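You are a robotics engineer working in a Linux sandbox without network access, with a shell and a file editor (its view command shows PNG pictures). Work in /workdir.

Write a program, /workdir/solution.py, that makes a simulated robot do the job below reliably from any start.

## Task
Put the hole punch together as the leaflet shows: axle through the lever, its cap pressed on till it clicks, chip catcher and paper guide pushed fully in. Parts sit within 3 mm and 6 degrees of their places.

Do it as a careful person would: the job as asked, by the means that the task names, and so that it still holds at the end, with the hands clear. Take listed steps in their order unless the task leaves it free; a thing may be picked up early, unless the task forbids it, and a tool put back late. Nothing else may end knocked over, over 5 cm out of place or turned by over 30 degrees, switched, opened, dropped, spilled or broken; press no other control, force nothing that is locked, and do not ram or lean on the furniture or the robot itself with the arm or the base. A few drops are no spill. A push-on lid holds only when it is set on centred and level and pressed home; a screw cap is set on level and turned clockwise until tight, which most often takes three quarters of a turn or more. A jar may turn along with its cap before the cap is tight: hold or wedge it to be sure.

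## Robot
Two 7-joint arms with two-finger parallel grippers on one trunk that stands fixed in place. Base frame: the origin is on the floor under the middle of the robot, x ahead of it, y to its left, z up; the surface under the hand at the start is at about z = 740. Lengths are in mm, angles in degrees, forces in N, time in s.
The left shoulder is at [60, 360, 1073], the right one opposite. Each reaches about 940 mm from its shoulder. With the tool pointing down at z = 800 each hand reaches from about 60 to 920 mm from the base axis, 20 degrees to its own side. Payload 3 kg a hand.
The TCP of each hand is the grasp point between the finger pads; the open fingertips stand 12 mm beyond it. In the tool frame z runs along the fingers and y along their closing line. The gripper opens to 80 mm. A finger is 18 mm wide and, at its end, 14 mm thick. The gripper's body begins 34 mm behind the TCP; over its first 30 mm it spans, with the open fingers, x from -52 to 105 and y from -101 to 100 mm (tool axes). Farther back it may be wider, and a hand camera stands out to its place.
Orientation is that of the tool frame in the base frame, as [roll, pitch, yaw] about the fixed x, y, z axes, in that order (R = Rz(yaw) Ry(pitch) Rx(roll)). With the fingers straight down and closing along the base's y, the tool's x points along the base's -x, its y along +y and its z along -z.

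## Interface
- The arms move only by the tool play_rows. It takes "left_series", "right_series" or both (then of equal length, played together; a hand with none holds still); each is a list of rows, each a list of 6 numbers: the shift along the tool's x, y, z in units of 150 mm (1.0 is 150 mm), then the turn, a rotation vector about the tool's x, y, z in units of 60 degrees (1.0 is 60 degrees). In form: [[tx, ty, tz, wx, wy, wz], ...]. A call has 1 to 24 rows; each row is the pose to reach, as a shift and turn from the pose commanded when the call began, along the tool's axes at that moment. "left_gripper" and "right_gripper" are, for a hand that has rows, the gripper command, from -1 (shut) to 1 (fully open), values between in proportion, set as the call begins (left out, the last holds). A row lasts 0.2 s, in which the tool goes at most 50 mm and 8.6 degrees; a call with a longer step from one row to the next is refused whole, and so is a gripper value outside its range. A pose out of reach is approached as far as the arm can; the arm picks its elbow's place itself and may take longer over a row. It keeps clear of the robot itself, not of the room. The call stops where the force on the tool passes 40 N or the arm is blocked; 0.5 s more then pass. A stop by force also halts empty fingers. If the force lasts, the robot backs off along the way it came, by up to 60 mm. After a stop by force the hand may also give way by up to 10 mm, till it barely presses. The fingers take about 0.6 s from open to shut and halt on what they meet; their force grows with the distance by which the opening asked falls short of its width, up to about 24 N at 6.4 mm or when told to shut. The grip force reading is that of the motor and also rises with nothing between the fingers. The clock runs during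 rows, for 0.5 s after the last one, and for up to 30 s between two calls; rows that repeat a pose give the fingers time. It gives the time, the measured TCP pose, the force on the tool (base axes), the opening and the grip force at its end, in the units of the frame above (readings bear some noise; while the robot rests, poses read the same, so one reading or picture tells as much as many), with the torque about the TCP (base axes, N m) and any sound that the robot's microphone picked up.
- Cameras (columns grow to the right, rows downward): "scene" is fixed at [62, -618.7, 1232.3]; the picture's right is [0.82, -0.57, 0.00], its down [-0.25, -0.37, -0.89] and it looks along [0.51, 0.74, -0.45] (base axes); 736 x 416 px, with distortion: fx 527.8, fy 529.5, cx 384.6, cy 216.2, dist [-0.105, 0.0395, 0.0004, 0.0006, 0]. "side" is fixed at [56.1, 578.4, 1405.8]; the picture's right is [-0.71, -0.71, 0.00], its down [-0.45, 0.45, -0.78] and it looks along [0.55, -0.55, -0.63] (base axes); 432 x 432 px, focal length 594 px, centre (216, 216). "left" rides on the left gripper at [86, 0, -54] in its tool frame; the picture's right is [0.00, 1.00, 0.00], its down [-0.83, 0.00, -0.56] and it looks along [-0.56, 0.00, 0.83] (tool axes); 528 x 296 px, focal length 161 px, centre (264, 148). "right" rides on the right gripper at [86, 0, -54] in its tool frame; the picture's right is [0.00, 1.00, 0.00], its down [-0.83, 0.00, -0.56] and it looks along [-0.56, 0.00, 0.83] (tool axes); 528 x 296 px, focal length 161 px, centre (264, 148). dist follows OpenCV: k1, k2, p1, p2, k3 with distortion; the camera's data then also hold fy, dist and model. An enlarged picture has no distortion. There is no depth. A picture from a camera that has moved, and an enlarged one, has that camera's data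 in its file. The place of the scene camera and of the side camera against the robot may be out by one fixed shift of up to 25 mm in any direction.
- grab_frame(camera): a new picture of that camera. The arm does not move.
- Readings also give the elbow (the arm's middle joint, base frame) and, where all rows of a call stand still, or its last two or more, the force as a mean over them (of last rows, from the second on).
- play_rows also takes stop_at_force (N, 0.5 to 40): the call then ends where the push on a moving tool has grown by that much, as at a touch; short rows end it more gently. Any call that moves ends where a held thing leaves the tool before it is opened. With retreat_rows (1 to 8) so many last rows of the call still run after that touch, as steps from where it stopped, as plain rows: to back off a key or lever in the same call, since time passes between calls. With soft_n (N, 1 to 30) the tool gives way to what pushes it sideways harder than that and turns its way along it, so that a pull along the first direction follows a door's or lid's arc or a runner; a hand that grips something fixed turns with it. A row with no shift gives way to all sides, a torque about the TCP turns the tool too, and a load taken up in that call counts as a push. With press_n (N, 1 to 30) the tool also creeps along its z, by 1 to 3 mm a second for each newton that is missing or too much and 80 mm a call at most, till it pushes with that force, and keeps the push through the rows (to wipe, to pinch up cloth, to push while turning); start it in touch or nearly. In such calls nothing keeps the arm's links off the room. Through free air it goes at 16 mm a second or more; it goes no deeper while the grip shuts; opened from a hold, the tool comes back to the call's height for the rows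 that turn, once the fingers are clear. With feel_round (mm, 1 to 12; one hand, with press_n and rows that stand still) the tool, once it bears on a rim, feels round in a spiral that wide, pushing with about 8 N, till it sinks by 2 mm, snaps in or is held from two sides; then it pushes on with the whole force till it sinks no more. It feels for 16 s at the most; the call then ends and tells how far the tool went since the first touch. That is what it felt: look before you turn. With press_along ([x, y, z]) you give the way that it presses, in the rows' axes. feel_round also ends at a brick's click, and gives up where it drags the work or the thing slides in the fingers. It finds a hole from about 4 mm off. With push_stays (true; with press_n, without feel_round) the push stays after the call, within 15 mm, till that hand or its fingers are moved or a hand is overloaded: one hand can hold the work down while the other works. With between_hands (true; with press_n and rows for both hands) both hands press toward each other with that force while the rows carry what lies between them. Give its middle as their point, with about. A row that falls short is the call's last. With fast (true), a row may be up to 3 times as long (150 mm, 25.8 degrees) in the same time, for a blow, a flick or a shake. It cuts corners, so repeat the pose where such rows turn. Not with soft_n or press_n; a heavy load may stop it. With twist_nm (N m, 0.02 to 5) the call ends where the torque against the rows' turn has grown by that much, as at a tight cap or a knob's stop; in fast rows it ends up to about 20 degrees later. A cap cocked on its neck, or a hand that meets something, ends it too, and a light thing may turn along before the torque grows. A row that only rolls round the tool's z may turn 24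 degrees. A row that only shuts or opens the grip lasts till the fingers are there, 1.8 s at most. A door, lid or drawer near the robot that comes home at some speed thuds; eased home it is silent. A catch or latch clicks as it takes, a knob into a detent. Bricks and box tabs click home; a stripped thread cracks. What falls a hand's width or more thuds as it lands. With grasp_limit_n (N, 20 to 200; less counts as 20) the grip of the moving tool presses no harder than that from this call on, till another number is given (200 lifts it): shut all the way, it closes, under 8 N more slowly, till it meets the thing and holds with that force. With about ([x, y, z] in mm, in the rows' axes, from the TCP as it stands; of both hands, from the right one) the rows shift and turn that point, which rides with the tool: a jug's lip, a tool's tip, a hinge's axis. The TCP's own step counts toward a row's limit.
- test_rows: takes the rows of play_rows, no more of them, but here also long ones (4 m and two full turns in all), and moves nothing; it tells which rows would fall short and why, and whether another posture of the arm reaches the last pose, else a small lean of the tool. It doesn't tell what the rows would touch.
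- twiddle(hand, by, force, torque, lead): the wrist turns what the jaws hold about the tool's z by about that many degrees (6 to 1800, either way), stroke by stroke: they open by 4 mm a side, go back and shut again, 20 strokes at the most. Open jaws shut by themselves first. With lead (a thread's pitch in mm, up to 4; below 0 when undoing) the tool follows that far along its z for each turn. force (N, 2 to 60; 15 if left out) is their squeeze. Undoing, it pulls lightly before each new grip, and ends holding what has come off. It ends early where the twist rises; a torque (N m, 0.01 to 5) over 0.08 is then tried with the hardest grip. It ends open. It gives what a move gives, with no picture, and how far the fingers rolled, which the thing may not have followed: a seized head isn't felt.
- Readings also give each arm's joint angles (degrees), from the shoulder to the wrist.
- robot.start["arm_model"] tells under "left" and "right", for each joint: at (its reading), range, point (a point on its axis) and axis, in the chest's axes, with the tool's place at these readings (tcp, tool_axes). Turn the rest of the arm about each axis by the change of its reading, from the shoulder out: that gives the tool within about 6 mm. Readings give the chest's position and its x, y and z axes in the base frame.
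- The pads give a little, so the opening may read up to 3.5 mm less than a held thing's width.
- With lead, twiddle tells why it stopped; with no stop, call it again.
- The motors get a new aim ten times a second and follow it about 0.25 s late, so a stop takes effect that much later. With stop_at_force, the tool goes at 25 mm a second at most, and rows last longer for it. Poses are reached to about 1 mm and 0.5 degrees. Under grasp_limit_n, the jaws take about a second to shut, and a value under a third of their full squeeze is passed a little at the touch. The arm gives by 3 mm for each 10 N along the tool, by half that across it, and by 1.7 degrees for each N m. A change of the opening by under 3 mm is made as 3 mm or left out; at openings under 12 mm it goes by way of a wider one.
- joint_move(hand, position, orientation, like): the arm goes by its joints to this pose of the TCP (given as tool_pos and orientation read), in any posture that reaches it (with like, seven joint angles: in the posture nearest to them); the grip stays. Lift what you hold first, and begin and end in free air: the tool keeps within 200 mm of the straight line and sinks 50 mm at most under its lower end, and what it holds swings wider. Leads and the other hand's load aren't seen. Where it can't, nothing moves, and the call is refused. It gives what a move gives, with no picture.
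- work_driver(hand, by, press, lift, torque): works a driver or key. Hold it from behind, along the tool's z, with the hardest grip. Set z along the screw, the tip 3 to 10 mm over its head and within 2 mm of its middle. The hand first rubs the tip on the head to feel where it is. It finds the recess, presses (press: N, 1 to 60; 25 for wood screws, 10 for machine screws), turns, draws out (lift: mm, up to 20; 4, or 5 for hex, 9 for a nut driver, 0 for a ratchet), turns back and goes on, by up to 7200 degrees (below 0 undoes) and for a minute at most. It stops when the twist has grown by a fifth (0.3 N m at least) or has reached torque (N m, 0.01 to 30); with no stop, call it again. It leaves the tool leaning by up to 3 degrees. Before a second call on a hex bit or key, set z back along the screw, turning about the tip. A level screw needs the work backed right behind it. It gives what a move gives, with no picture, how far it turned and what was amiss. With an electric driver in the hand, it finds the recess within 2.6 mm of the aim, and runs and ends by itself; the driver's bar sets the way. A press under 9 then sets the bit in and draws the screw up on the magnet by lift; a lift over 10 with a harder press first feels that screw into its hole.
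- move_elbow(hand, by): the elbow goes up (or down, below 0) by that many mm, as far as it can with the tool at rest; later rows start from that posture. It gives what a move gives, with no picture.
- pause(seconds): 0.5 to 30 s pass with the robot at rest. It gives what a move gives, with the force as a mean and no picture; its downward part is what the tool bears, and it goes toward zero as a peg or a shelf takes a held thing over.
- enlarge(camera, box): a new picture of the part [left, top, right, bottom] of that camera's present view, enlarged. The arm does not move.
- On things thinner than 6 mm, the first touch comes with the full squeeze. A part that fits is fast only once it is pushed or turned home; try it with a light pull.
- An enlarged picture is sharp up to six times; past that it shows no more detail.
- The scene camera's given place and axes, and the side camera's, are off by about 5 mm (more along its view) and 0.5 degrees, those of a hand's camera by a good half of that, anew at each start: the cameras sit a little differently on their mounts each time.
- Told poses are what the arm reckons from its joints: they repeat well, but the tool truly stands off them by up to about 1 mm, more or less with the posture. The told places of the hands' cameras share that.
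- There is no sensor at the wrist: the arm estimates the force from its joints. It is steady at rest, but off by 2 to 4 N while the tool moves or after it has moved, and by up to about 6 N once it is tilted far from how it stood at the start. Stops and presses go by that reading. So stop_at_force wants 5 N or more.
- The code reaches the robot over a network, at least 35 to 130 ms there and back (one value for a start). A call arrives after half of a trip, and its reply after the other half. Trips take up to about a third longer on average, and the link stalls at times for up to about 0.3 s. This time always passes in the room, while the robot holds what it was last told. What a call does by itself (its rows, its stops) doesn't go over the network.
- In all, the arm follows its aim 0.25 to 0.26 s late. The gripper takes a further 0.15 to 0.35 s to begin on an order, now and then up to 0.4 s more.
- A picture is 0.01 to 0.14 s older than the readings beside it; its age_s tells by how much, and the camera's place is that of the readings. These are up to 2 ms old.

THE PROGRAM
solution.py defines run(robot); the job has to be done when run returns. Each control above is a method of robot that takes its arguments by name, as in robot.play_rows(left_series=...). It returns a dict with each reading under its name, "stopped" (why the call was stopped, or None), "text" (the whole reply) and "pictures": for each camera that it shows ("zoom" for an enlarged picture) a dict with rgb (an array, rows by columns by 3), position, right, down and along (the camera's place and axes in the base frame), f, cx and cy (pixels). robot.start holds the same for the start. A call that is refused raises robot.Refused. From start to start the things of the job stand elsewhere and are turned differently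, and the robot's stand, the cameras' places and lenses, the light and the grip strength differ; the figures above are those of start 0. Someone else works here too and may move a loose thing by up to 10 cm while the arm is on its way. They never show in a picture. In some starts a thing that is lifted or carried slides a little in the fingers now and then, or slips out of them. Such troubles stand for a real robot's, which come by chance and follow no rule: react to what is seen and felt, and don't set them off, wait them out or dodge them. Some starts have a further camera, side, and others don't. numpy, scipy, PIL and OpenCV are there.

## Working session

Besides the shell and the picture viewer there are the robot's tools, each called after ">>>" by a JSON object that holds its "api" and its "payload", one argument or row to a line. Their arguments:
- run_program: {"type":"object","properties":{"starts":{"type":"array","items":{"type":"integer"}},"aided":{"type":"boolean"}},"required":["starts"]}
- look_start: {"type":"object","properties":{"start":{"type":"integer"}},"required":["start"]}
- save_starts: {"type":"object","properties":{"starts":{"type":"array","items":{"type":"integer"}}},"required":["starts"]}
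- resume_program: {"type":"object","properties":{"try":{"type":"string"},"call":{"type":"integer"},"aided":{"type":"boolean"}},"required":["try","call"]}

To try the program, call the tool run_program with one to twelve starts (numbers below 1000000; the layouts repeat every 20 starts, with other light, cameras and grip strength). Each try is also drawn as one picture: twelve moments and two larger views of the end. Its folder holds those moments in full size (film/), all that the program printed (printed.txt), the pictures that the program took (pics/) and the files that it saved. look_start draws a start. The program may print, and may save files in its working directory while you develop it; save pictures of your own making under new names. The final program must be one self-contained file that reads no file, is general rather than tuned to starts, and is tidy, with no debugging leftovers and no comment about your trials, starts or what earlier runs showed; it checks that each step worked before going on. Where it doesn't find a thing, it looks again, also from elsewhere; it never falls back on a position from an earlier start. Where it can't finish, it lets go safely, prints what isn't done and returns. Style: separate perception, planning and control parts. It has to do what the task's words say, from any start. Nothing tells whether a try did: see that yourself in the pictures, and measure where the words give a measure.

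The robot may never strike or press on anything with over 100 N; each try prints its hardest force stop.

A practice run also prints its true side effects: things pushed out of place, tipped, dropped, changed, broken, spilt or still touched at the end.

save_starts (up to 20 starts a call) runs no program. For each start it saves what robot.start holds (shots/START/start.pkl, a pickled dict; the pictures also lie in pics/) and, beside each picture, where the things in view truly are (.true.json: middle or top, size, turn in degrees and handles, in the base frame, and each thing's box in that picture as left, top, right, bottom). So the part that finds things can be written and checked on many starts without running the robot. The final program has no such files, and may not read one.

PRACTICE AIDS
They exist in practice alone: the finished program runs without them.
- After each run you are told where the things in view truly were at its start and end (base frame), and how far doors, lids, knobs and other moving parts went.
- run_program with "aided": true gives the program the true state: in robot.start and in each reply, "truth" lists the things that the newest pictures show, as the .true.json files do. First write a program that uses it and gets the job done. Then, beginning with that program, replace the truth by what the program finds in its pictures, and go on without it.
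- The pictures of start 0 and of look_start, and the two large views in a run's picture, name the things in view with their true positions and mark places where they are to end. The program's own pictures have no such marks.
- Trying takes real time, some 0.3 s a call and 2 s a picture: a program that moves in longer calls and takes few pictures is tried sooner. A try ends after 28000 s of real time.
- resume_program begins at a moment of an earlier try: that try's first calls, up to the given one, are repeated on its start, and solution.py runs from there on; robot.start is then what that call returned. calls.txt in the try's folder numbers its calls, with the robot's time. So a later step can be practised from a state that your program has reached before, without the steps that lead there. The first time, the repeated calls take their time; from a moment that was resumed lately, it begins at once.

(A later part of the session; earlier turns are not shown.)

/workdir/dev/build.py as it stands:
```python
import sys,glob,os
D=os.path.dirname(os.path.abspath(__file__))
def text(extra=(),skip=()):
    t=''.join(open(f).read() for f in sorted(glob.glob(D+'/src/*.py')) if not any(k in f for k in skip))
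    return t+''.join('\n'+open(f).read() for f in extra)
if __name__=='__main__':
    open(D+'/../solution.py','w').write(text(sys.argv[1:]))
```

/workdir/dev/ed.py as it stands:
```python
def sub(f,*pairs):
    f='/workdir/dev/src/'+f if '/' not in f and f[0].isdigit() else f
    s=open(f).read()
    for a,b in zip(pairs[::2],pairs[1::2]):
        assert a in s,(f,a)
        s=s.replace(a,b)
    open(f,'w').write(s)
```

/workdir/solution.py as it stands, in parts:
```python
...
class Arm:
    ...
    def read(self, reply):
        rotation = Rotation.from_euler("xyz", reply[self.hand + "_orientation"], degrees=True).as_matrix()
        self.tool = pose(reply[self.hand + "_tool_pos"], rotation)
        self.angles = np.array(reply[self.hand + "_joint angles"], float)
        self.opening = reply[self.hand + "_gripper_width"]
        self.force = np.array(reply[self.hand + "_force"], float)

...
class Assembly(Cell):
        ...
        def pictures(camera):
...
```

```bash
cd /workdir/dev; cat src/00_geometry.py src/22_scene.py; cat src/24_search.py | head -200
```

```text
"""Assembles a two-hole punch with two arms.

The file has five parts: geometry, shapes, perception, planning and control, followed by the job's steps.
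Lengths are in mm and angles in degrees; a pose is a 4 x 4 matrix.
"""
import contextlib
import copy
import dataclasses
import functools
import itertools
import operator

import cv2
import numpy as np
from scipy.spatial.transform import Rotation

# ======================================================================================================================
# Geometry
# ======================================================================================================================

X, Y, Z = np.eye(3)


def unit(v):
    v = np.asarray(v, float)
    return v / np.maximum(np.linalg.norm(v, axis=-1, keepdims=True), 1e-12)


def pose(position=(0, 0, 0), rotation=None):
    result = np.eye(4)
    result[:3, 3] = position
    if rotation is not None:
        result[:3, :3] = rotation
    return result


def turn(axis, degrees):
    """The pose that turns about an axis through the origin."""
    return pose(rotation=Rotation.from_rotvec(unit(axis) * degrees, degrees=True).as_matrix())


def nudge(six):
    """The pose given by a shift and a rotation vector."""
    return pose(six[:3], Rotation.from_rotvec(np.array(six[3:], float), degrees=True).as_matrix())


def rotation_vector(rotation):
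    return Rotation.from_matrix(rotation).as_rotvec(degrees=True)


def as_six(transform):
    return np.r_[transform[:3, 3], rotation_vector(transform[:3, :3])]


def inverse(transform):
    rotation = transform[:3, :3].T
    return pose(-rotation @ transform[:3, 3], rotation)


def apply(transform, points):
    return np.asarray(points, float) @ transform[:3, :3].T + transform[:3, 3]


def shifted(transform, shift):
    """The pose moved along the base's axes."""
    return pose(shift) @ transform


def gap(a, b):
    """Distance and angle between two poses."""
    six = as_six(inverse(a) @ b)
    return np.linalg.norm(six[:3]), np.linalg.norm(six[3:])


def angle_between(a, b):
    return np.degrees(np.arccos(np.clip(unit(a) @ unit(b), -1, 1)))


def across(axis):
    """Two unit vectors that make a right-handed frame with the axis."""
    first = unit(np.cross(Z if abs(unit(axis)[2]) < 0.9 else Y, axis))
    return first, np.cross(unit(axis), first)


def along(position, axis):
    """A pose whose z is the given axis."""
    return pose(position, np.column_stack([*across(axis), unit(axis)]))


def hand_pose(position, yaw=0.0, tilt=0.0):
    """A tool pose: straight down, tilted away from the camera's side, then turned about the vertical."""
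    return pose(position) @ turn(Z, yaw) @ turn(Y, 180 - tilt)


def lean_and_yaw(tool):
    """Splits a tool's rotation into a lean from straight down (a rotation vector) and a turn about the vertical."""
    lean = unit(np.cross(-Z, tool[:3, 2])) * angle_between(-Z, tool[:3, 2])
    forward = -nudge(np.r_[0, 0, 0, -lean])[:3, :3] @ tool[:3, 0]
    return lean, np.degrees(np.arctan2(forward[1], forward[0]))


def between(start, end, step=40.0, degrees=7.5):
    """Poses along the straight way from start (left out) to end."""
    six = as_six(inverse(start) @ end)
    count = max(1, int(np.ceil(max(np.linalg.norm(six[:3]) / step, np.linalg.norm(six[3:]) / degrees))))
    return [start @ nudge(six * i / count) for i in range(1, count + 1)]



# ======================================================================================================================
# Perception: what is known of the scene
# ======================================================================================================================

KIT = {"lever": 1, "catcher": 1, "guide": 1, "axle": 1, "pin": 2, "cap": 1, "spring": 2}
KIT_ORDER = {kind: rank for rank, kind in enumerate(KIT)}
ROUND = ("spring", "pin", "axle", "cap")
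SMALL = ("spring", "pin", "cap")
BALANCE = {"lever": 30, "catcher": 85, "guide": 85, "axle": 92, "pin": 35, "cap": 9, "spring": 10}
UPRIGHT = turn(Y, -90)
TABLE_HEIGHT = 740.0


class Thing:
    """A part of the kit; once it is fitted, it has a `seat` on the frame and is `short` of home by so much."""

    def __init__(self, kind, place):
        self.kind, self.pose, self.shape = kind, place, SHAPES[kind]
        self.evidence = self.share = self.short = 0.0
        self.seat, self.clicked = None, False

    @property
    def middle(self):
        return apply(self.pose, self.shape.middle)

    def overlaps(self, other):
        return any(np.mean(a.shape.distance(apply(inverse(a.pose) @ b.pose, b.shape.skin())) < 2.5) > 0.3
                   for a, b in ((self, other), (other, self)))


def levelled(kind, place):
    """A round part's pose, spun about its axis so that its y is horizontal."""
    if kind not in ROUND:
        return place
    side, top = across(place[:3, 0])
    return pose(place[:3, 3], np.column_stack([place[:3, 0], side, top]))


def end_for_end(kind, place):
    return place @ pose(2 * SHAPES[kind].middle[0] * X) @ turn(Z, 180)


def flattened(place, height):
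    """The pose of something that stands flat at a height."""
    return pose((*place[:2, 3], height)) @ turn(Z, np.degrees(np.arctan2(place[1, 0], place[0, 0])))


class Scene:
    """The board, the frame, the parts and the things that stand about them."""

    def __init__(self):
        self.board = self.frame = self.first_frame = self.leaflet = None
        self.clutter = self.bumps = np.zeros((0, 3))
        self.things, self.mistakes = [], []

    @property
    def table(self):
        return self.board[2, 3] - BOARD_THICKNESS

    def move_frame(self, place):
        self.frame = flattened(place, self.board[2, 3])
        for thing in self.things:
            if thing.seat is not None:
                thing.pose = self.frame @ thing.seat.before(thing.short)

    def loose(self, kind):
        return [thing for thing in self.things if thing.kind == kind and thing.seat is None]

    def fitted(self, kind):
        return [thing for thing in self.things if thing.kind == kind and thing.seat is not None]

    def free_seats(self, kind):
        return [seat for seat in SEATS[kind] if not any(thing.seat is seat for thing in self.things)]

    def dismiss(self, thing):
        """Forgets a part that is not there, and keeps it from being found again."""
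        self.things.remove(thing)
        self.mistakes.append(thing)

    def forgive(self):
        """Forgets the finds that were dismissed and the places at which the fingers met something."""
        self.mistakes, self.bumps = [], self.bumps[:0]

    def solids(self, without=()):
        """Shapes and poses of what stands on the board."""
        parts = [(thing.shape, thing.pose) for thing in self.things if thing not in without]
        return [(SHAPES["frame"], self.frame)] + parts + [(SHAPES["bushings"], self.board)]

    def surroundings(self):
        return [(SHAPES["board"], self.board)] + [(SHAPES["leaflet"], self.leaflet)] * (self.leaflet is not None)

    def has_room_for(self, thing):
        """Whether a loose part at its pose would be outside the frame and the larger parts."""
        skin = apply(thing.pose, thing.shape.skin())
        small = [other for other in self.things if other is thing or KIT_ORDER[other.kind] > KIT_ORDER[thing.kind]]
        return all(np.mean(shape.distance(apply(inverse(place), skin)) < -1.5) < 0.15
                   for shape, place in self.solids(small)[:-1])

    def is_on_frame(self, point, margin=0):
        return bool(np.all(np.abs(apply(inverse(self.frame), point)[:2]) < np.array([75, 61]) + margin))

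    def ground(self, points, inset=0.0):
        """The height of the table, board or frame under each point."""
        heights = [SHAPES[kind].heights(apply(inverse(place), points), inset) + place[2, 3]
                   for kind, place in (("board", self.board), ("frame", self.frame))]
        return np.maximum(np.max(heights, axis=0), self.table)

    def settle(self, kind, place, tipping=24):
        """The pose in which a part comes to rest if it is let down from this one and may tip by so much."""
        balance, axis = apply(place, BALANCE[kind] * X), across(place[:3, 0])[0]
        pitches = np.unique(np.linspace(-tipping, tipping, 25))
        poses = [shifted(turn(axis, pitch) @ shifted(place, -balance), balance) for pitch in pitches]
        points = np.array([apply(p, np.vstack([SHAPES[kind].corners, SHAPES[kind].skin(7.0)])) for p in poses])
        hover = (points[..., 2] - self.ground(points.reshape(-1, 3), 1.5).reshape(len(poses), -1)).min(axis=1)
        return shifted(poses[hover.argmax()], -hover.max() * Z)

    def snap(self, kind, place):
        """A round part's pose, put right where it is nearly upright or nearly at rest on the ground."""
        if kind not in ROUND:
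            return place
        middle, upright = SHAPES[kind].middle, abs(place[2, 0]) > 0.95
        if upright:
            place = pose(apply(place, middle)) @ turn(Y, -90 * np.sign(place[2, 0])) @ pose(-middle)
        settled = self.settle(kind, levelled(kind, place), 0 if upright else 6 if kind in SMALL else 2.4)
        return settled if np.linalg.norm(apply(settled, middle) - apply(place, middle)) < 3.5 else place


# ======================================================================================================================
# Perception: finding things
# ======================================================================================================================

TINTS = {"lever": "red", "pin": "gold", "cap": "black", "spring": "steel", "axle": "grey", "catcher": "grey", "guide": "grey"}
ROLLS = {"lever": (0, 180), "catcher": (0, -90, 90), "guide": (0, -90, 90)}
RADII = {"spring": 6, "cap": 5, "pin": 14}
SPRING_PITCH = 3.27
IN_HAND, SLIP, ASKEW = np.array([(2, 0.5, 2, 1.5, 5, 1.5), (6, 0, 6, 0, 12, 0), (0, 1, 0, 5, 0, 3)])
EVIDENCE = operator.attrgetter("evidence")
RESTS = {"axle": pose((104.5, -102.3, 18.3)) @ turn(Z, -90), "cap": pose((-21, -263, 13.9)) @ turn(Z, 90)}


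class TopView:
    """A view laid out flat on a horizontal plane, with x along its columns and y along its rows."""

    def __init__(self, view, low, high, level, cell=1.0):
        self.view, self.level, self.cell = view, level, cell
        x, y = np.meshgrid(np.arange(low[0], high[0], cell), np.arange(low[1], high[1], cell))
        self.points = np.dstack([x, y, np.full(x.shape, level)])
        self.pixels = view.project(self.points)
        self.valid = view.holds(self.pixels, 6)
        self.wanted = np.ones(x.shape, bool)
        self.rgb = sample(view.smooth, self.pixels)

    def mask(self, name):
        return (tint(name, self.rgb / self.view.grey) & self.valid).astype(np.float32)

    def cover(self, solids, border=2):
        """Takes the cells that these solids hide out of the search."""
        hidden = np.zeros(self.valid.shape, np.uint8)
        for shape, place in solids:
            for rings in shape.rings:
                corners, eye = apply(place, np.vstack(rings)), self.view.camera[:3, 3]
                flat = eye + (corners - eye) * (eye[2] - self.level) / np.maximum(eye[2] - corners[:, 2:], 10)
                cells = (flat - self.points[0, 0])[:, :2] / self.cell
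                cv2.fillConvexPoly(hidden, cv2.convexHull(cells.astype(np.int32)), 1)
        self.valid = self.valid & ~cv2.dilate(hidden, np.ones((2 * border + 1,) * 2)).astype(bool)

    def peaks(self, scores, count, apart):
        """The cells with the highest scores, each well away from the better ones."""
        scores = np.where(self.valid & self.wanted, scores, 0).astype(np.float32)
        for _ in range(count):
            cell = np.unravel_index(scores.argmax(), scores.shape)
            if scores[cell] <= 0:
                return
            yield cell
            cv2.circle(scores, cell[::-1], apart, 0, -1)

    def match(self, shape, posture, colour, count):
        """The places of its middle, and the headings, at which a shape's outline and colour fit best."""
        eye = shape.middle + 5000 * posture[2, :3]
        points, tangents = shape.edge_points(eye), apply(posture, shape.tangents)
        seen = (np.abs(tangents[:, 2]) < 0.5) & ~shape.hides(points, eye)
        spots = apply(posture, points[seen] - shape.middle) @ (1, 1j, 0) / 2
        doubled = -(tangents[seen, :2] @ (1, 1j)) ** 2
        field = edge_field(sample((self.view.matte if shape.shiny else self.view).smooth, self.pixels))
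        field = field * self.valid * cv2.dilate(self.mask(colour), np.ones((5, 5)))
        field = cv2.GaussianBlur(np.dstack([field.real, field.imag]), (0, 0), 1.3)[::2, ::2]
        half, headings, scores = int(shape.extent / 2) + 2, np.arange(0, 360, 4), []
        for spin in np.exp(1j * np.radians(headings)):
            kernel = np.zeros((2 * half + 1,) * 2, np.complex64)
            cells = np.round(spots * spin)
            kernel[cells.imag.astype(int) + half, cells.real.astype(int) + half] = doubled * spin ** 2
            scores.append(cv2.filter2D(field[..., 0], -1, kernel.real, borderType=cv2.BORDER_CONSTANT)
                          + cv2.filter2D(field[..., 1], -1, kernel.imag, borderType=cv2.BORDER_CONSTANT))
        best = np.kron(np.max(scores, axis=0), np.ones((2, 2)))[:self.valid.shape[0], :self.valid.shape[1]]
        return [(self.points[i, j], headings[np.argmax([s[i // 2, j // 2] for s in scores])])
                for i, j in self.peaks(best, count, 40)]

    def centroid(self, weights, spot, radius):
        weights = weights * (np.linalg.norm(self.points - spot, axis=2) < radius)
        return np.tensordot(weights, self.points) / weights.sum() if weights.any() else spot

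    def blobs(self, weights, size, count, least):
        """The middles of the strongest blobs."""
        density = cv2.GaussianBlur((weights * self.valid).astype(np.float32), (0, 0), size / 4)
        return [self.points[cell] for cell in self.peaks(density - least, count, int(size))]


def postures_of(kind):
    """The rotations in which a small round part may rest."""
    lying = [turn(Z, heading) for heading in range(0, 180 if kind == "spring" else 360, 10 if kind == "pin" else 15)]
    return lying + [UPRIGHT] + [inverse(UPRIGHT)] * (kind != "spring")


def guesses(kind, top, roll):
    """Rough places of a kind of part: where its middle is seen, and the rotations worth trying there."""
    mask = top.mask(TINTS[kind])
    if kind == "pin":
        spots = [top.centroid(mask, spot, radius) for spot in top.blobs(mask, 30, 2, 0.15) for radius in (42, 22)]
    elif kind == "cap":
        spots = top.blobs(mask - 1.5 * cv2.blur(mask, (45, 45)), 22, 2, 0.2)
    elif kind == "spring":
        shade = top.rgb.mean(axis=2) / top.view.grey.mean()
        spots = top.blobs(np.minimum(np.abs(cv2.GaussianBlur(shade, (0, 0), 2.0) - shade), 0.25) * mask, 20, 4, 0.025)
    else:
        return [(spot, [turn(Z, heading + more) @ turn(X, roll) for more in (-1.5, 0, 1.5, 178.5, 180, 181.5)])
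                for spot, heading in top.match(SHAPES[kind], turn(X, roll), TINTS[kind], 2)]
    return [(spot, postures_of(kind)) for spot in spots]


def rest_along(scene, kind, eye, spot, rotation, tipping):
    """The resting pose of a part whose middle lies on the ray from the eye through the spot."""
    shape, middle = SHAPES[kind], spot
    for _ in range(2):
        place = pose(middle) @ rotation @ pose(-shape.middle)
        if kind == "pin" and rotation[2, 0] > 0.9:
            place = shifted(place, (scene.board[2, 3] + 21 * scene.is_on_frame(middle) - place[2, 3]) * Z)
        else:
            place = scene.settle(kind, place, tipping)
        settled = apply(place, shape.middle)
        middle = eye + (spot - eye) * (settled[2] - eye[2]) / (spot[2] - eye[2])
    return shifted(place, middle - settled)


def slide_onto(view, kind, place, radius):
    """Moves a pose across the view to where the picture bears it out best; also returns the evidence."""
    outline = Outline(view, SHAPES[kind], inverse(view.camera) @ place)
    evidence, _, shift = outline.slide(radius, TINTS.get(kind))
    return shifted(place, view.camera[:3, :2] @ shift / outline.scale), evidence


def winding(view, place):
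    """The contrast with which a view shows the turns of a spring at this pose."""
    x, angle = np.meshgrid(np.arange(1, 19.1, 0.4), np.radians(np.arange(0, 360, 10)))
    normals = np.dstack([0 * x, np.cos(angle), np.sin(angle)]) @ place[:3, :3].T
    points, eye = apply(place, x[..., None] * X) + 6.5 * normals, view.camera[:3, 3]
    pixels = view.project(points)
    seen = view.holds(pixels) & (np.sum(normals * unit(eye - points), axis=2) > 0.3)
    seen &= ~hidden(points.reshape(-1, 3), eye, view.blockers, SHAPES["spring"]).reshape(x.shape)
    shade = np.log(sample(view.smooth, pixels).mean(axis=2) + 10)
    waves = ((shade - cv2.blur(shade, (9, 1))) * seen * np.exp(2j * np.pi * x / SPRING_PITCH - 1j * angle)).sum(axis=1)
    return np.abs(waves + np.roll(waves, 1) + np.roll(waves, -1)).sum() / 1.5 / max(seen.sum(), 200)


def appraise(views, kind, place):
    """A part at this pose, with the evidence for it in the views and the share of its outline that they bear out."""
    outlines = [Outline(view, SHAPES[kind], inverse(view.camera) @ place) for view in views]
    evidence, shares = np.array([outline.slide(1.0, TINTS.get(kind))[:2] for outline in outlines]).T
    lengths = np.array([outline.lengths.sum() for outline in outlines])
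    coiled = np.clip([winding(view, place) - 0.08 if kind == "spring" else 0 for view in views], 0, 0.2)
    thing = Thing(kind, levelled(kind, place))
    thing.evidence, thing.share = evidence.sum() + 0.5 * coiled @ lengths, (shares + coiled) @ lengths / max(lengths.sum(), 30)
    return thing


def closer_fit(views, kind, place, spreads=(3, 3, 2, 3, 3, 4)):
    body = Body(SHAPES[kind], place, spreads)
    return appraise(refine(views, [body], (3, 2, 1.5, 1, 0.7), views[0].station), kind, body.pose)


def identify(scene, kind, views, spot, rotations, radius):
    """The best fit of a resting part round a spot of the first view."""
    view, shape, eye = views[0], SHAPES[kind], views[0].camera[:3, 3]
    tries = []
    for rotation, tipping in itertools.product(rotations, (24,) if kind in SMALL else (24, 0)):
        place, evidence = slide_onto(view, kind, rest_along(scene, kind, eye, spot, rotation, tipping), radius)
        tries.append((place, rotation, evidence + sum(slide_onto(other, kind, place, 3)[1] for other in views[1:])))
    found = []
    for (place, rotation, _), tipping in itertools.product(sorted(tries, key=lambda item: -item[2])[:3], (24, 0)):
        place = rest_along(scene, kind, eye, apply(place, shape.middle), rotation, tipping)
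        found.append(closer_fit(views, kind, slide_onto(view, kind, place, 4)[0], (3, 3, 0.7, 2, 2, 6)))
    return max(found, key=EVIDENCE)


def at_any_slant(views, kind, spot, own_point):
    """The best fit of a part that leans on something, with a point of its own near a spot that two views show."""
    across_views, tries, found = np.vstack([view.camera[:3, :2].T for view in views]), [], []
    for heading, pitch in itertools.product(range(0, 360, 15), range(-60, 61, 15)):
        place = pose(spot) @ turn(Z, heading) @ turn(Y, pitch) @ pose(-own_point)
        slides = [(slide_onto(view, kind, place, 10)[0] - place)[:3, 3] @ view.camera[:3, :2] for view in views]
        place = shifted(place, np.linalg.lstsq(across_views, np.concatenate(slides), rcond=0.1)[0])
        tries.append((sum(slide_onto(view, kind, place, 2.5)[1] for view in views), place))
    for _, place in sorted(tries, key=lambda item: -item[0])[:4]:
        body = Body(SHAPES[kind], place, None)
        for size in () if kind in SMALL else (4, 4, 2):
            body.search(views, size * np.array([1, 1, 1, 3, 2, 2]), size * np.array([1, 1, 1, 1, 1, 1]), size)
        found.append(closer_fit(views, kind, body.pose, (3, 3, 3, 8, 8, 8)))
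    return max(found, key=EVIDENCE)


def lever_on_frame(scene, views):
    """The fit of a lever that lies or leans on the frame, in a list that is empty if too little red is seen there."""
    middle, across_rays, offsets = scene.frame[:3, 3] + 45 * Z, [], []
    for view in views:
        top = TopView(view, middle[:2] - 150, middle[:2] + (100, 150), middle[2], 2.0)
        red = top.mask("red")
        if red.sum() * top.cell ** 2 < 2500:
            return []
        spot = top.centroid(red, top.blobs(red, 60, 1, 0)[0], 90)
        across_rays += across(spot - view.camera[:3, 3])
        offsets += [axis @ spot for axis in across_rays[-2:]]
    return [at_any_slant(views, "lever", np.linalg.lstsq(across_rays, offsets, rcond=None)[0], np.array([33, 0, 6]))]


def right_way_round(views, place, expected):
    """The cap's pose or that pose end for end, going by where its dark hole is seen, or else by the expected pose."""
```

```bash
cd /workdir/dev; cat src/24_search.py | tail -n +201;  cat src/34_grasps.py
```

```text
    rings = np.multiply.outer((2.5, 6.8), [(0, np.cos(t), np.sin(t)) for t in np.arange(16) * np.pi / 8])

    def evidence(option):
        total = 0.02 * option[:3, 0] @ expected[:3, 0]
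        for view in views:
            pixels = view.project(apply(slide_onto(view, "cap", option, 2.5)[0], rings))
            inner, outer = np.log(sample(view.smooth.mean(axis=2), pixels) + 2)
            eye = view.camera[:3, 3]
            facing = option[:3, 0] @ unit(option[:3, 3] - eye)
            if facing > 0.25 and not hidden(option[None, :3, 3], eye, view.blockers, SHAPES["cap"])[0]:
                total += facing * np.clip(np.percentile(outer, 25) - np.median(inner) - 0.45, -0.45, 0.6)
        return total

    return max(place, end_for_end("cap", place), key=evidence)


def recognise(scene, thing, views):
    """The best fit of a part in close views: near the pose that it is thought to have, or at rest in another."""
    kind, views = thing.kind, sorted(views, key=lambda view: view.camera[2, 2])
    body, middle = Body(thing.shape, thing.pose, None), pose(thing.shape.middle)
    body.search(views, (4.5, 4.5, 3, 0, 0, 3), np.full(6, 1.5), 1.5)
    found = [closer_fit(views, kind, body.pose)]

    def shake(limits, steps):
        body.pose = max(found, key=EVIDENCE).pose
        poses = np.array([body.pose @ middle @ nudge(six) @ inverse(middle) for six in grid(limits, steps)])
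        return [closer_fit(views, kind, place) for place, _ in body.choose(views, poses, 1.5)]

    if kind in SMALL:
        found.append(identify(scene, kind, views, thing.middle, postures_of(kind), 8))
        if kind == "pin" and max(found, key=EVIDENCE).share < 0.33:
            found.append(at_any_slant(views, kind, thing.middle, thing.shape.middle))
    else:
        found += shake((36, 4.5, 3, 0, 0, 2), (1.5, 1.5, 3, 1, 1, 1))
        best = max(found, key=EVIDENCE)
        heading = flattened(shifted(best.pose, -best.pose[:3, 3]), 0)
        rotations = [heading @ turn(Z, more) @ turn(X, roll) for more in (0, 180) for roll in ROLLS.get(kind, (0,))]
        found.append(identify(scene, kind, views, best.middle, rotations, 8))
        for _ in range(0 if kind in ROUND else 2):
            found += shake((0, 4.5, 6, 20, 10, 0), (1, 1.5, 1.5, 5, 1.25, 1))
    best = max(found, key=EVIDENCE)
    if kind == "cap":
        best.pose = right_way_round(views, best.pose, thing.pose)
    return best


def grip_guesses(kind, load, expected, views, slip, askew):
    """Poses in the hand, with their spreads, that are worth a closer fit; the first view is that hand's own.

    The part may have slid and swung between the pads by `slip` times the usual, and a large one may sit askew.
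    """
    freedom = np.array([1, 1, 1, 1, 0.15 if kind == "cap" else 1 if kind in SMALL else min(slip, 1) ** 1.5, 1])
    swing = 80 / max(np.linalg.norm(apply(expected, load.shape.corners), axis=1).max(), 20)
    bodies = [Body(load.shape, expected, None, load.hand) for _ in range(1 + (askew and kind not in SMALL))]
    for body in bodies[1:]:
        body.search(views[:1], ASKEW, np.full(6, 0.5), 0.8)
    for body in bodies:
        found = body.search(views, SLIP * freedom * slip, (1.2, 1, 1.2, 1, swing, 1), 1.2, 0.05 / load.shape.trust ** 0.6)
        for place, _ in found[:1 if kind in SMALL else 3]:
            yield place, IN_HAND * freedom * min(slip, 1)


def top_view(scene, view, low, high, level):
    """A top view in which what is known to stand on the table is left out of the search."""
    top = TopView(view, low, high, level)
    on_frame = int(level > scene.frame[2, 3] + 20)
    top.cover(scene.solids()[on_frame:-1] + scene.surroundings()[1:])
    return top


def find_parts(scene, views):
    """Replaces the scene's loose parts by those that the views show best."""
    before = [thing for thing in scene.things if thing.seat is None]
    scene.things = [thing for thing in scene.things if thing.seat is not None]
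    for view in views:
        view.blockers = list(view.blockers) + scene.solids()
    tops = []
    for view in views:
        eye, middle = view.camera[:3, 3], scene.board[:3, 3]
        top = top_view(scene, view, (middle[0] - 390, eye[1] - 330), (middle[0] + 200, eye[1] + 330), middle[2] + 6)
        top.wanted = (top.points[..., 1] - middle[1]) * np.sign(eye[1] - middle[1]) > -25
        tops.append(top)
    for kind in KIT:
        add_parts(scene, kind, tops, CHANCE, [thing.pose for thing in before if thing.kind == kind])
        for top in tops:
            top.cover([(thing.shape, thing.pose) for thing in scene.loose(kind)])


def add_parts(scene, kind, tops, least_share, likely=()):
    """Looks for a kind of part in top views and at its likely poses, and keeps as many of the best finds as the kit has."""
    wanted, found = KIT[kind] - len(scene.fitted(kind)), scene.loose(kind)
    likely = [*likely, scene.board @ RESTS[kind]] if kind in RESTS else likely
    for top, place in itertools.product(tops, likely if wanted else ()):
        found.append(appraise([top.view], kind, slide_onto(top.view, kind, place, 4)[0]))
        found[-1].evidence *= 1.5
    for roll in ROLLS.get(kind, (0,)) if wanted else ():
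        if not (roll and found and max(found, key=EVIDENCE).share > 0.35):
            found += [identify(scene, kind, [top.view], *guess, RADII.get(kind, 18))
                      for top in tops for guess in guesses(kind, top, roll)]
    if kind == "lever" and wanted and len(tops) > 1 and not any(thing.share > 0.4 for thing in found):
        found += lever_on_frame(scene, [top.view for top in tops])
    scene.things = [thing for thing in scene.things if thing not in found]
    for thing in sorted(found, key=EVIDENCE, reverse=True):
        others = [other for other in scene.things + scene.mistakes if other.kind == kind]
        plausible = thing.share > least_share and not any(map(thing.overlaps, others)) and scene.has_room_for(thing)
        if plausible and len(scene.loose(kind)) < wanted:
            scene.things.append(thing)


def hiding_places(scene, last_seen):
    """Spots to search when a part is not seen from above: on and round the frame, then all over the table."""
    near = apply(scene.frame, [(110, 25, 0), (110, -25, 0), (-25, 10, 21), (-25, -10, 21), (20, 95, 0), (20, -95, 0)])
    far = apply(scene.board, [(x, y, 0) for x in (-110, 70, -290) for y in (0, -180, 180, -360, 360)])
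    return [spot for spots in (near, far) for spot in sorted(spots, key=lambda spot: np.linalg.norm(spot - last_seen))]


def blue_spot(views, height):
    """Roughly where the frame is, going by its colour."""
    spots = []
    for view in views:
        eye = view.camera[:3, 3]
        top = TopView(view, eye[:2] - (350, 600), eye[:2] + 600, height + 35, 5.0)
        spots += [(cv2.GaussianBlur(top.mask("blue"), (0, 0), 10), top)]
    density, top = max(spots, key=lambda item: item[0].max())
    cell = np.unravel_index(density.argmax(), density.shape)
    return top.points[cell] - 35 * Z if density[cell] > 0.2 else None


def find_frame(scene, views, spot):
    """The frame's pose: where it was last seen, or round a rough place with any heading; None if it is at neither."""
    def closer(place, bonus):
        body, seen = Body(SHAPES["frame"], place, (5, 5, 0.5, 0.1, 0.1, 3)), [copy.copy(view) for view in views]
        for view in seen:
            view.blockers = view.blockers + [(thing.shape, place @ thing.seat.pose) for thing in scene.things if thing.seat]
        body.search(seen, (6, 6, 0, 0, 0, 4), (1.5, 1.5, 1, 1, 1, 1), 1.5)
        return body.share(refine(seen, [body], (3, 2, 1.5, 1))) + bonus, body.pose

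    fits = [(0.22, None)] + ([] if scene.frame is None else [closer(scene.frame, 0.1)])
    if spot is not None:
        bodies = [Body(SHAPES["frame"], pose(spot) @ turn(Z, yaw), None) for yaw in range(-180, 180, 12)]
        best = max(bodies, key=lambda body: body.search(views, (45, 45, 0, 0, 0, 4), (5, 5, 1, 1, 1, 4), 4)[0][1])
        fits.append(closer(best.pose, 0))
    return max(fits, key=lambda fit: fit[0])[1]


def find_board(views, frame):
    """The pose of the board on which the frame stands."""
    body = Body(SHAPES["board"], flattened(frame, frame[2, 3]), (3, 3, 0.05, 0.02, 0.02, 1))
    body.search(views, (70, 70, 0, 0, 0, 6), (5, 5, 1, 1, 1, 1.5), 4)
    refine(views, [body], (6, 4, 2, 1.5))
    return flattened(body.pose, frame[2, 3])


def ring_contrast(view, inner, outer, places):
    """For each pose, how much brighter the picture is at the inner points than at the outer ones."""
    brightness = cv2.GaussianBlur(np.log(view.smooth.mean(axis=2) + 10), (0, 0), 0.8)
    pixels = [view.project(np.einsum("nij,mj->nmi", places[:, :3, :3], ring) + places[:, None, :3, 3]) for ring in (inner, outer)]
    step = sample(brightness, pixels[0]) - sample(brightness, pixels[1])
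    return (np.clip(step, -0.3, 0.3) * view.holds(pixels[0]) * view.holds(pixels[1])).sum(axis=1)


def find_leaflet(scene, views):
    """The pose of the bright card behind the board, if there is one."""
    shape = SHAPES["leaflet"]
    inward = np.cross(shape.tangents, shape.planes[0, 4, :3])
    inward *= np.sign(np.sum(inward * (shape.points.mean(axis=0) - shape.points), axis=1))[:, None]
    place = scene.board @ pose((220, 0, -BOARD_THICKNESS))
    for width, steps in ((10, (8, 12, 3)), (3, (1.5, 2, 0.5))):
        grid = itertools.product(np.arange(-11, 12) * steps[0], np.arange(-12, 13) * steps[1], np.arange(-5, 6) * steps[2])
        places = np.array([place @ pose((x, y, 0)) @ turn(Z, yaw) for x, y, yaw in grid])
        contrast = sum(ring_contrast(view, shape.points + width * inward, shape.points - width * inward, places) for view in views)
        place = places[contrast.argmax()]
    return place if contrast.max() > 5 else None


def find_clutter(scene, views):
    """Points on the heap of cloth beside the board, taken to rise steeply from its rim."""
    points = [np.zeros((0, 3))]
    for view in views:
        eye = view.camera[:3, 3]
        top = TopView(view, eye[:2] - (350, 500), eye[:2] + 500, scene.table, 5.0)
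        heap = cv2.morphologyEx(top.mask("teal").astype(np.uint8), cv2.MORPH_CLOSE, np.ones((3, 3)))
        inside = cv2.distanceTransform(cv2.morphologyEx(heap, cv2.MORPH_OPEN, np.ones((5, 5))), cv2.DIST_L2, 3) * top.cell
        chosen = (inside > 0) & (np.sign(top.points[..., 1] - scene.board[1, 3]) == np.sign(eye[1] - scene.board[1, 3]))
        points.append(top.points[chosen] + np.outer(np.minimum(1.5 * inside[chosen], 150), Z))
    return np.vstack(points)


# ======================================================================================================================
# Planning: grasps and transfers
# ======================================================================================================================

# The lines on which the pads can bear, the best first: a frame at the line's middle whose y is the closing line, the
# line's length, and the part's width there. The spare ones only serve to lay a part down elsewhere.
GRIPS = {
    "spring": [(pose((10, 0, 0)), 20, 13.7)],
    "pin": [(pose((43.1, 0, 0)), 9.8, 15.7)],
    "lever": [(pose((x, 0, z)) @ turn(Y, -15), 18, width) for x, z, width in ((67, 8.7, 34), (82, 12.6, 34), (116, 22.4, 36.6))],
    "axle": [(pose((139.7, 0, 0)), 14, 17.8)],
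    "cap": [(pose((8.4, 0, 0)), 16.8, 17.8)],
    "catcher": [(pose((123, 0, 14)), 15.8, 30.4)],
    "guide": [(pose((137.4, 0, 15)), 12.8, 21.4)],
}
SPARE_GRIPS = {
    "spring": [(pose((10, 0, 0)) @ turn(Z, 90), 10, 20)],
    "lever": [(pose((19.6, y, 6)) @ turn(Z, 90), 20, 65) for y in (-40, 40)],
    "axle": [(pose((94, 0, 0)), 20, 7.7)],
    "catcher": [(pose((85, 0, 6)), 20, 30.6)] + [(pose((123, 0, 21)) @ turn(Z, a), 28, 15.5) for a in (-90, 90)],
    "guide": [(pose((85, 0, 6)), 20, 13.1)] + [(pose((137.6, 0, 22)) @ turn(Z, a), 20, 13.2) for a in (-90, 90)],
}
SLACK = 11.0
RIGHTING = {"lever": 60, "catcher": 25, "guide": 25}
COST = operator.attrgetter("cost")


class Seat:
    """Where a part belongs on the frame, and how it gets there.

    It is lined up at each of the `stages`, distances from home of which at most two leave it clear of the frame. It
    may be let go as far as `short` from home and pushed on, and from as near as `fall` it slides home by itself.
    `brace` is where the other hand's fingertips hold the frame against the push of `force` newtons, and their opening.
    `feints` (distance, x, y, roll) take it past one wall at a time.
    """

    def __init__(self, place, way, stages, hands=("left", "right"), short=0, brace=None, force=0, fall=0, span=0, feints=()):
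        self.pose, self.way, self.stages, self.hands, self.fall = place, way, stages, hands, fall
        self.short, self.brace, self.force, self.span, self.feints = short, brace, force, span, feints

    def mouth(self, side):
        """Where the part enters the frame; of a seat that spans the frame, the end on this side."""
        return self.before(self.stages[:2][-1])[:3, 3] + side * self.span * (Y - Z / 3)

    def before(self, distance):
        return shifted(self.pose, -distance * self.way)

    def path(self, start, end):
        """The poses by which a part goes from one distance to a smaller one."""
        return [shifted(self.before(distance), (x, y, 0)) @ turn(X, roll)
                for distance, x, y, roll in self.feints if start > distance > end] + [self.before(end)]

    def offsets(self, place):
        """How far a part at a pose on the frame is from home along the way, and how far beside the way."""
        offset = (self.pose - place)[:3, 3]
        return offset @ self.way, np.linalg.norm(np.cross(offset, self.way))


PAST_CHEEKS = [(33, 0, -1.2, 4), (26.5, 0, -1.2, 4), (26.5, 0, 2.3, 4), (21, 0, 1.5, 0)]
INTO_CRADLE = [(9, -1.2, 0, 0), (4.3, -1.2, 0, 0), (4.3, 1.2, 0, 0), (1.5, 1.2, 0, 0)]
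SEATS = {
    "spring": [Seat(pose((15, y, 44.6)) @ UPRIGHT, -Z, (20, 8, 0.5)) for y in (-40, 40)],
    "pin": [Seat(pose((15, y, 26.2)) @ UPRIGHT, -Z, (55, 43, 23, 0.5), fall=9) for y in (-40, 40)],
    "lever": [Seat(pose((57, 0, 79.1)) @ turn(Z, 180), -Z, (46, 34, 11, 0.3), span=50, feints=PAST_CHEEKS + INTO_CRADLE)],
    "axle": [Seat(pose((57, 71.4, 79.1)) @ turn(Z, -90), Y, (150, 138), ("right",), 0, ((57, 61, 79), 18), 18)],
    "cap": [Seat(pose((57, 62, 78.6)) @ turn(Z, 90), -Y, (28,), ("left",), 0, ((57, -76, 79), 0), 30)],
    "catcher": [Seat(pose((15, 53.8, 4.4)) @ turn(Z, -90), Y, (132, 120), ("right",), 45, ((6, 61, 15), 16), 27)],
    "guide": [Seat(pose((-43.4, -30.4, 4.4)) @ turn(Z, 90), -Y, (109, 97), ("left",), 0, ((-45, -61, 15), 16), 27)],
}


def pad_insets(points):
    """How far points, given in the tool's frame, lie inside the rim of the finger pads."""
    return np.min([9 - np.abs(points[..., 0]), 12 - points[..., 2], points[..., 2] + 7], axis=0)


class Grasps:
    """Grasps of a part that differ only by a shift: a tool pose in the part's frame, the shifts, and their costs."""

    SHIFTS = np.array([(x, 0, z) for x in range(-6, 11, 2) for z in range(11)], float)

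    def __init__(self, kind, rank, grip, angle, yaw):
        line, length, self.width = grip
        self.spare = rank >= len(GRIPS[kind])
        self.tool = line @ turn(Y, angle) @ hand_pose((0, 0, 0), yaw)
        self.shifts = self.SHIFTS * (1, 1, 1 if abs(angle) <= 90 else -1) @ line[:3, :3].T
        back, shifts = inverse(self.tool), (self.shifts @ self.tool[:3, :3])[:, None]
        self.contact = apply(line, np.outer(np.linspace(-0.5, 0.5, 21) * length, X))
        inset = pad_insets(apply(back, self.contact) - shifts)
        bearing = np.clip(inset / 4, 0, 1).mean(axis=1) * length
        self.costs = np.where(bearing > 2.5, 8 / np.maximum(bearing, 1), np.inf) - 0.01 * inset.max(axis=1) + 0.6 * rank
        layers = (1,) if kind in ROUND else (1, 0.6, 0.2)
        skin = apply(back, np.vstack([SHAPES[kind].skin(7.0) * (1, layer, 1) for layer in layers]))
        fingers = (fingers_shape(round(self.width + SLACK)), 4) if self.spare else (fingers_shape(round(self.width + 6)), 1)
        for shape, margin in (fingers, (SHAPES["palm"], 4), (SHAPES["camera"], 4)):
            near = skin[shape.distance(skin) < 20]
            if len(near):
                self.costs[shape.distance((near - shifts).reshape(-1, 3)).reshape(len(shifts), -1).min(axis=1) < margin] = np.inf


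@functools.cache
def grasps_of(kind):
    angles = np.arange(-90, 91, 11.25) if kind in ROUND else np.arange(-180, 180, 15)
    grips = enumerate(GRIPS[kind] + SPARE_GRIPS.get(kind, []))
    families = [Grasps(kind, rank, grip, angle, yaw) for rank, grip in grips for angle in angles for yaw in (0, 180)]
    return [family for family in families if np.isfinite(family.costs).any()]


def spins(kind, place):
    return [levelled(kind, place) @ turn(X, spin) for spin in range(0, 360, 18)] if kind in ROUND else [place]


def equivalents(kind, place):
    """The poses in which a part would look the same."""
    return spins(kind, place) + [end_for_end(kind, spun) for spun in spins(kind, place) if kind == "spring"]


def rate_holds(arm, terrain, kind, places, approach=STILL):
    """For every grasp, the cost of holding the part at the best of these places, and which place that is.

    With its fingers shut, the hand also has to fit at the places moved by each shift of the approach.
    """
    families = grasps_of(kind)
    table = np.full((len(places), len(families), len(Grasps.SHIFTS)), np.inf)
    least = np.full(len(families), np.inf)
    tools = np.array(places)[:, None] @ np.array([family.tool for family in families])
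    chosen = np.argwhere((tools[..., 2, 2] < -0.35) & (np.abs(tools[..., 2, 1]) < 0.4))
    if len(chosen):
        candidates = tools[tuple(chosen.T)]
        costs = reach_costs(arm, candidates, terrain) + 2 * np.abs(candidates[:, 2, 1])
        for (i, j), cost in zip(chosen[costs.argsort()], np.sort(costs)):
            if cost < least[j] + 0.1:
                usable = np.isfinite(families[j].costs)
                shifts = families[j].shifts[usable] @ places[i][:3, :3].T
                table[i, j, usable] = cost + np.max([terrain.hand_costs(
                    shifted(tools[i, j], back), families[j].width + (2 if back.any() else SLACK), shifts)
                    for back in approach], axis=0)
                least[j] = table[:, j].min()
    return table.min(axis=0), table.argmin(axis=0)


@dataclasses.dataclass
class Transfer:
    """How an arm takes a part from its origin to a goal, with the tool at `grasp` in the part's frame.

    The fingers meet the part at `width`, along the points of `contact`, and may turn it until they are at `narrowest`.
    """

    arm: object
    cost: float
    width: float
    narrowest: float
    grasp: np.ndarray
    origin: np.ndarray
    goal: np.ndarray = None
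    seat: Seat = None
    short: float = 0.0
    contact: np.ndarray = None


def best_transfer(arm, kind, origins, goals, takes, gives, seat=None, short=0.0):
    """An arm's best way of taking a part from one of its equivalent poses to one of several others."""
    families = grasps_of(kind)
    costs = np.array([family.costs for family in families]) + takes[0] + gives[0]
    best = np.unravel_index(costs.argmin(), costs.shape)
    family = families[best[0]]
    return Transfer(arm, costs[best], family.width, family.width - 4.5, shifted(family.tool, family.shifts[best[1]]),
                    origins[takes[1][best]], goals[gives[1][best]], seat, short, family.contact)


def pinches(points):
    """Where the fingers can close on a small part whose skin is given in the tool's axes: TCPs, width and costs."""
    for x in np.arange(points[:, 0].min(), points[:, 0].max() + 1, 4):
        band = points[np.abs(points[:, 0] - x) < 8]
        low, high = band[:, 1].min(), band[:, 1].max()
        contacts = np.array([band[np.abs(band[:, 1] - side) < 0.7].mean(axis=0) for side in (low, high)])
        skew = np.linalg.norm((contacts[0] - contacts[1])[::2]) / (high - low)
        inset = 9 - np.abs(contacts[:, 0] - x).max()
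        depths = np.array([-2.0, 0, 1.5, 3, 5][0 if high - low > 13 and skew < 0.1 else 2:])
        if skew < 0.5 and high - low < 80 - SLACK:
            tcps = np.array([(x, (low + high) / 2, contacts[:, 2].max() + depth - 12) for depth in depths])
            yield tcps, high - low, 5 * skew + 2 / inset + 1.2 * np.maximum(3 - depths, 0) ** 1.3 / 2


def plan_pinch(arms, terrain, thing):
    """A makeshift grasp that does for lifting a small part out of a tight place, or None."""
    skin = apply(thing.pose, thing.shape.skin(1.5))
    tools = np.array([hand_pose(thing.middle + 8 * Z, yaw, tilt) @ turn(X, roll)
                      for yaw in range(0, 360, 15) for tilt in (-40, -25, -12, 0, 12, 25, 40) for roll in (-14, 0, 14)])
    reach = np.array([reach_costs(arm, tools, terrain) for arm in arms]) + 4 * np.abs(tools[:, 2, 1])
    best, least = None, np.inf
    for i in reach.min(axis=0).argsort():
        rotation, effort = tools[i, :3, :3], reach[:, i].min()
        for tcps, width, costs in pinches(skin @ rotation) if effort < least else ():
            if effort + costs.min() < least:
                tcps = tcps @ rotation.T
                costs = effort + costs + terrain.hand_costs(pose(tcps[0], rotation), width + SLACK, tcps - tcps[0])
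                if costs.min() < least:
                    least, grasp = costs.min(), inverse(thing.pose) @ pose(tcps[costs.argmin()], rotation)
                    best = Transfer(arms[reach[:, i].argmin()], least, width, 2.0, grasp, thing.pose)
    return best


def resting_poses(scene, terrain, kind):
    """Free places at which a part can be put down to be gripped anew."""
    shape = SHAPES[kind]
    postures = [turn(Z, heading) for heading in range(0, 360, 45)] + [UPRIGHT] * (kind in ("spring", "cap"))
    for spot in terrain.flat_spots(shape.extent + 30, scene.board[:2, 3] * (1, 0.5) - (130, 0), 3):
        for posture in postures:
            yield scene.settle(kind, pose(spot) @ posture @ pose(-shape.middle), 10 * (kind in ("pin", "axle", "lever")))


def plan_transfer(scene, arms, thing, seats):
    """How to take a part to a free seat, or else to a place from which it can go there next.

    A part that lies on its side is laid down nearly upright, and rights itself.
    """
    kind, terrain = thing.kind, Terrain(scene, [thing])
    origins = equivalents(kind, thing.pose)
    takes = {arm: rate_holds(arm, terrain, kind, origins) for arm in arms}
    endings = []
    for seat, arm in itertools.product(seats, arms):
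        for short in {seat.short, seat.short / 2, 0} if arm.hand in seat.hands else ():
            goals = spins(kind, scene.frame @ seat.before(short))
            approach = np.outer(np.arange(0, seat.stages[0] - short + 15, 16), -scene.frame[:3, :3] @ seat.way)
            costs, which = rate_holds(arm, terrain, kind, goals, approach if seat.brace else STILL)
            costs[[family.spare for family in grasps_of(kind)]] = np.inf
            endings.append((arm, goals, (costs + short / 100, which), seat, short))

    def onward(places, holds):
        return min((best_transfer(arm, kind, places, goals, holds[arm], *rest) for arm, goals, *rest in endings), key=COST)

    best = onward(origins, takes)
    least, reachable = best.cost - 2.5, any(np.isfinite(costs).any() for costs, _ in takes.values())
    for place in resting_poses(scene, terrain, kind) if best.cost > 5 and reachable else ():
        drops = places = equivalents(kind, place)
        gives = holds = {arm: rate_holds(arm, terrain, kind, places) for arm in arms}
        if kind in RIGHTING and (abs(thing.pose[2, 1]) > 0.5 or thing.pose[2, 2] < 0):
            drops = [scene.settle(kind, place @ turn(X, side * RIGHTING[kind]), 0) for side in (-1, 1)]
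            gives = {arm: rate_holds(arm, terrain, kind, drops) for arm in arms}
        first = min((best_transfer(arm, kind, origins, drops, takes[arm], gives[arm]) for arm in arms), key=COST)
        cost = 0.5 * first.cost + onward(places, holds).cost
        if cost < least:
            best, least = first, cost
    if best.cost > 6 and kind in SMALL:
        best = min(best, plan_pinch(arms, terrain, thing) or best, key=COST)
    return best if np.isfinite(best.cost) else None


def plan_rest(scene, arm, kind):
    """The tool pose at which an arm can best put down what it holds, raised as far as the hand needs."""
    terrain = Terrain(scene)
    places = [alike for place in resting_poses(scene, terrain, kind) for alike in equivalents(kind, place)]
    tools = np.array(places) @ inverse(arm.load.pose)
    tools = tools[tools[:, 2, 2] < min(-0.35, tools[:, 2, 2].min() + 0.1)]
    lifts = np.outer((0, 2, 4, 7, 10, 15, 25, 45, 80), Z)
    costs = np.array([terrain.hand_costs(tool, arm.opening + SLACK, lifts) for tool in tools]) + 0.4 * lifts[:, 2]
    costs += (np.minimum(reach_costs(arm, tools, terrain), 100) + 2 * np.abs(tools[:, 2, 1]))[:, None]
    tool, lift = np.unravel_index(costs.argmin(), costs.shape)
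    return shifted(tools[tool], lifts[lift])


def with_tip_moved(grip, offset):
    """The likeliest pose of a part in the hand if its tip is off by so much: a long part swings, a short one slides."""
    tip = grip[:3, 3]
    swing = np.cross(tip, offset) / (tip @ tip + 60 ** 2)
    return nudge(np.r_[offset - np.cross(swing, tip), np.degrees(swing)]) @ grip


def tool_for(kind, grip, goal, tool):
    """The tool pose that brings a part, held at `grip`, to a goal; a round part spins as little as can be from `tool`."""
    if kind in ROUND:
        held = tool @ grip
        swing = turn(np.cross(held[:3, 0], goal[:3, 0]), angle_between(held[:3, 0], goal[:3, 0]))
        goal = pose(goal[:3, 3], swing[:3, :3] @ held[:3, :3])
    return goal @ inverse(grip)
```

```bash
cd /workdir/dev; export OMP_NUM_THREADS=1 OPENBLAS_NUM_THREADS=1
python3 - <<'E'
from ed import sub
sub('24_search.py',"size * np.array([1, 1, 1, 1, 1, 1]), size)","np.full(6, size), size)")
sub('00_geometry.py',"The file has five parts: geometry, shapes, perception, planning and control, followed by the job's steps.",
"""The hand cameras find the frame and the parts by fitting their shapes to the edges in the pictures. Each part is gripped
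so that it can go on to its seat, lined up there while both cameras watch, pushed home against the other hand, and checked.

The file has five parts: geometry, shapes, perception, planning and control, followed by the job's steps.""")
E
python3 build.py; cd ..; awk '{ if (length($0)>130) print FILENAME": "FNR": "length($0) }' solution.py | head -20; grep -n '#' solution.py | grep -v '=====' ; python3 -m pyflakes solution.py 2>&1 | head; grep -n 'print(\|open(\|pickle\|truth' solution.py
python3 - <<'E'
import ast,re,collections
t=open('/workdir/solution.py').read()
tree=ast.parse(t)
names=[]
for n in ast.walk(tree):
    if isinstance(n,(ast.FunctionDef,ast.ClassDef)): names.append(n.name)
for n in tree.body:
    if isinstance(n,ast.Assign):
        for x in ast.walk(n.targets[0]):
            if isinstance(x,ast.Name): names.append(x.id)
for n in set(names):
    if len(re.findall(r'\b'+re.escape(n)+r'\b',t))<2: print('unused',n)
attrs=set(re.findall(r'self\.(\w+)',t))
for a in attrs:
    if len(re.findall(r'\b'+a+r'\b',t))<2: print('attr once',a)
E
```

```text
solution.py: 1376: 131
solution.py: 1403: 131
21:# Geometry
113:# Shapes
262:# The frame's origin is under its middle, with x toward its back. A loose part's x runs from its leading tip to the end
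263:# by which it is held, and its z is up.
433:# Perception: pictures and the fitting of shapes to their edges
824:# Perception: the hand cameras
882:# Perception: what is known of the scene
1009:# Perception: finding things
1395:# Planning: kinematics
1480:# Planning: clearance
1570:# Planning: grasps and transfers
1573:# The lines on which the pads can bear, the best first: a frame at the line's middle whose y is the closing line, the
1574:# line's length, and the part's width there. The spare ones only serve to lay a part down elsewhere.
1848:# Planning: viewpoints, pushes and routes
1992:# Control: one arm
2159:# Control: both arms at the table
2347:# The job
2366:    # ---- Taking and leaving
2464:    # ---- Fitting
2717:    # ---- The whole job
python3.13: No module named pyflakes
2766:        print("Not done:", ", ".join(short + self.missing()) or "the last check")
2775:            print(f"Setback: {setback}.")
unused on_level
unused run
```

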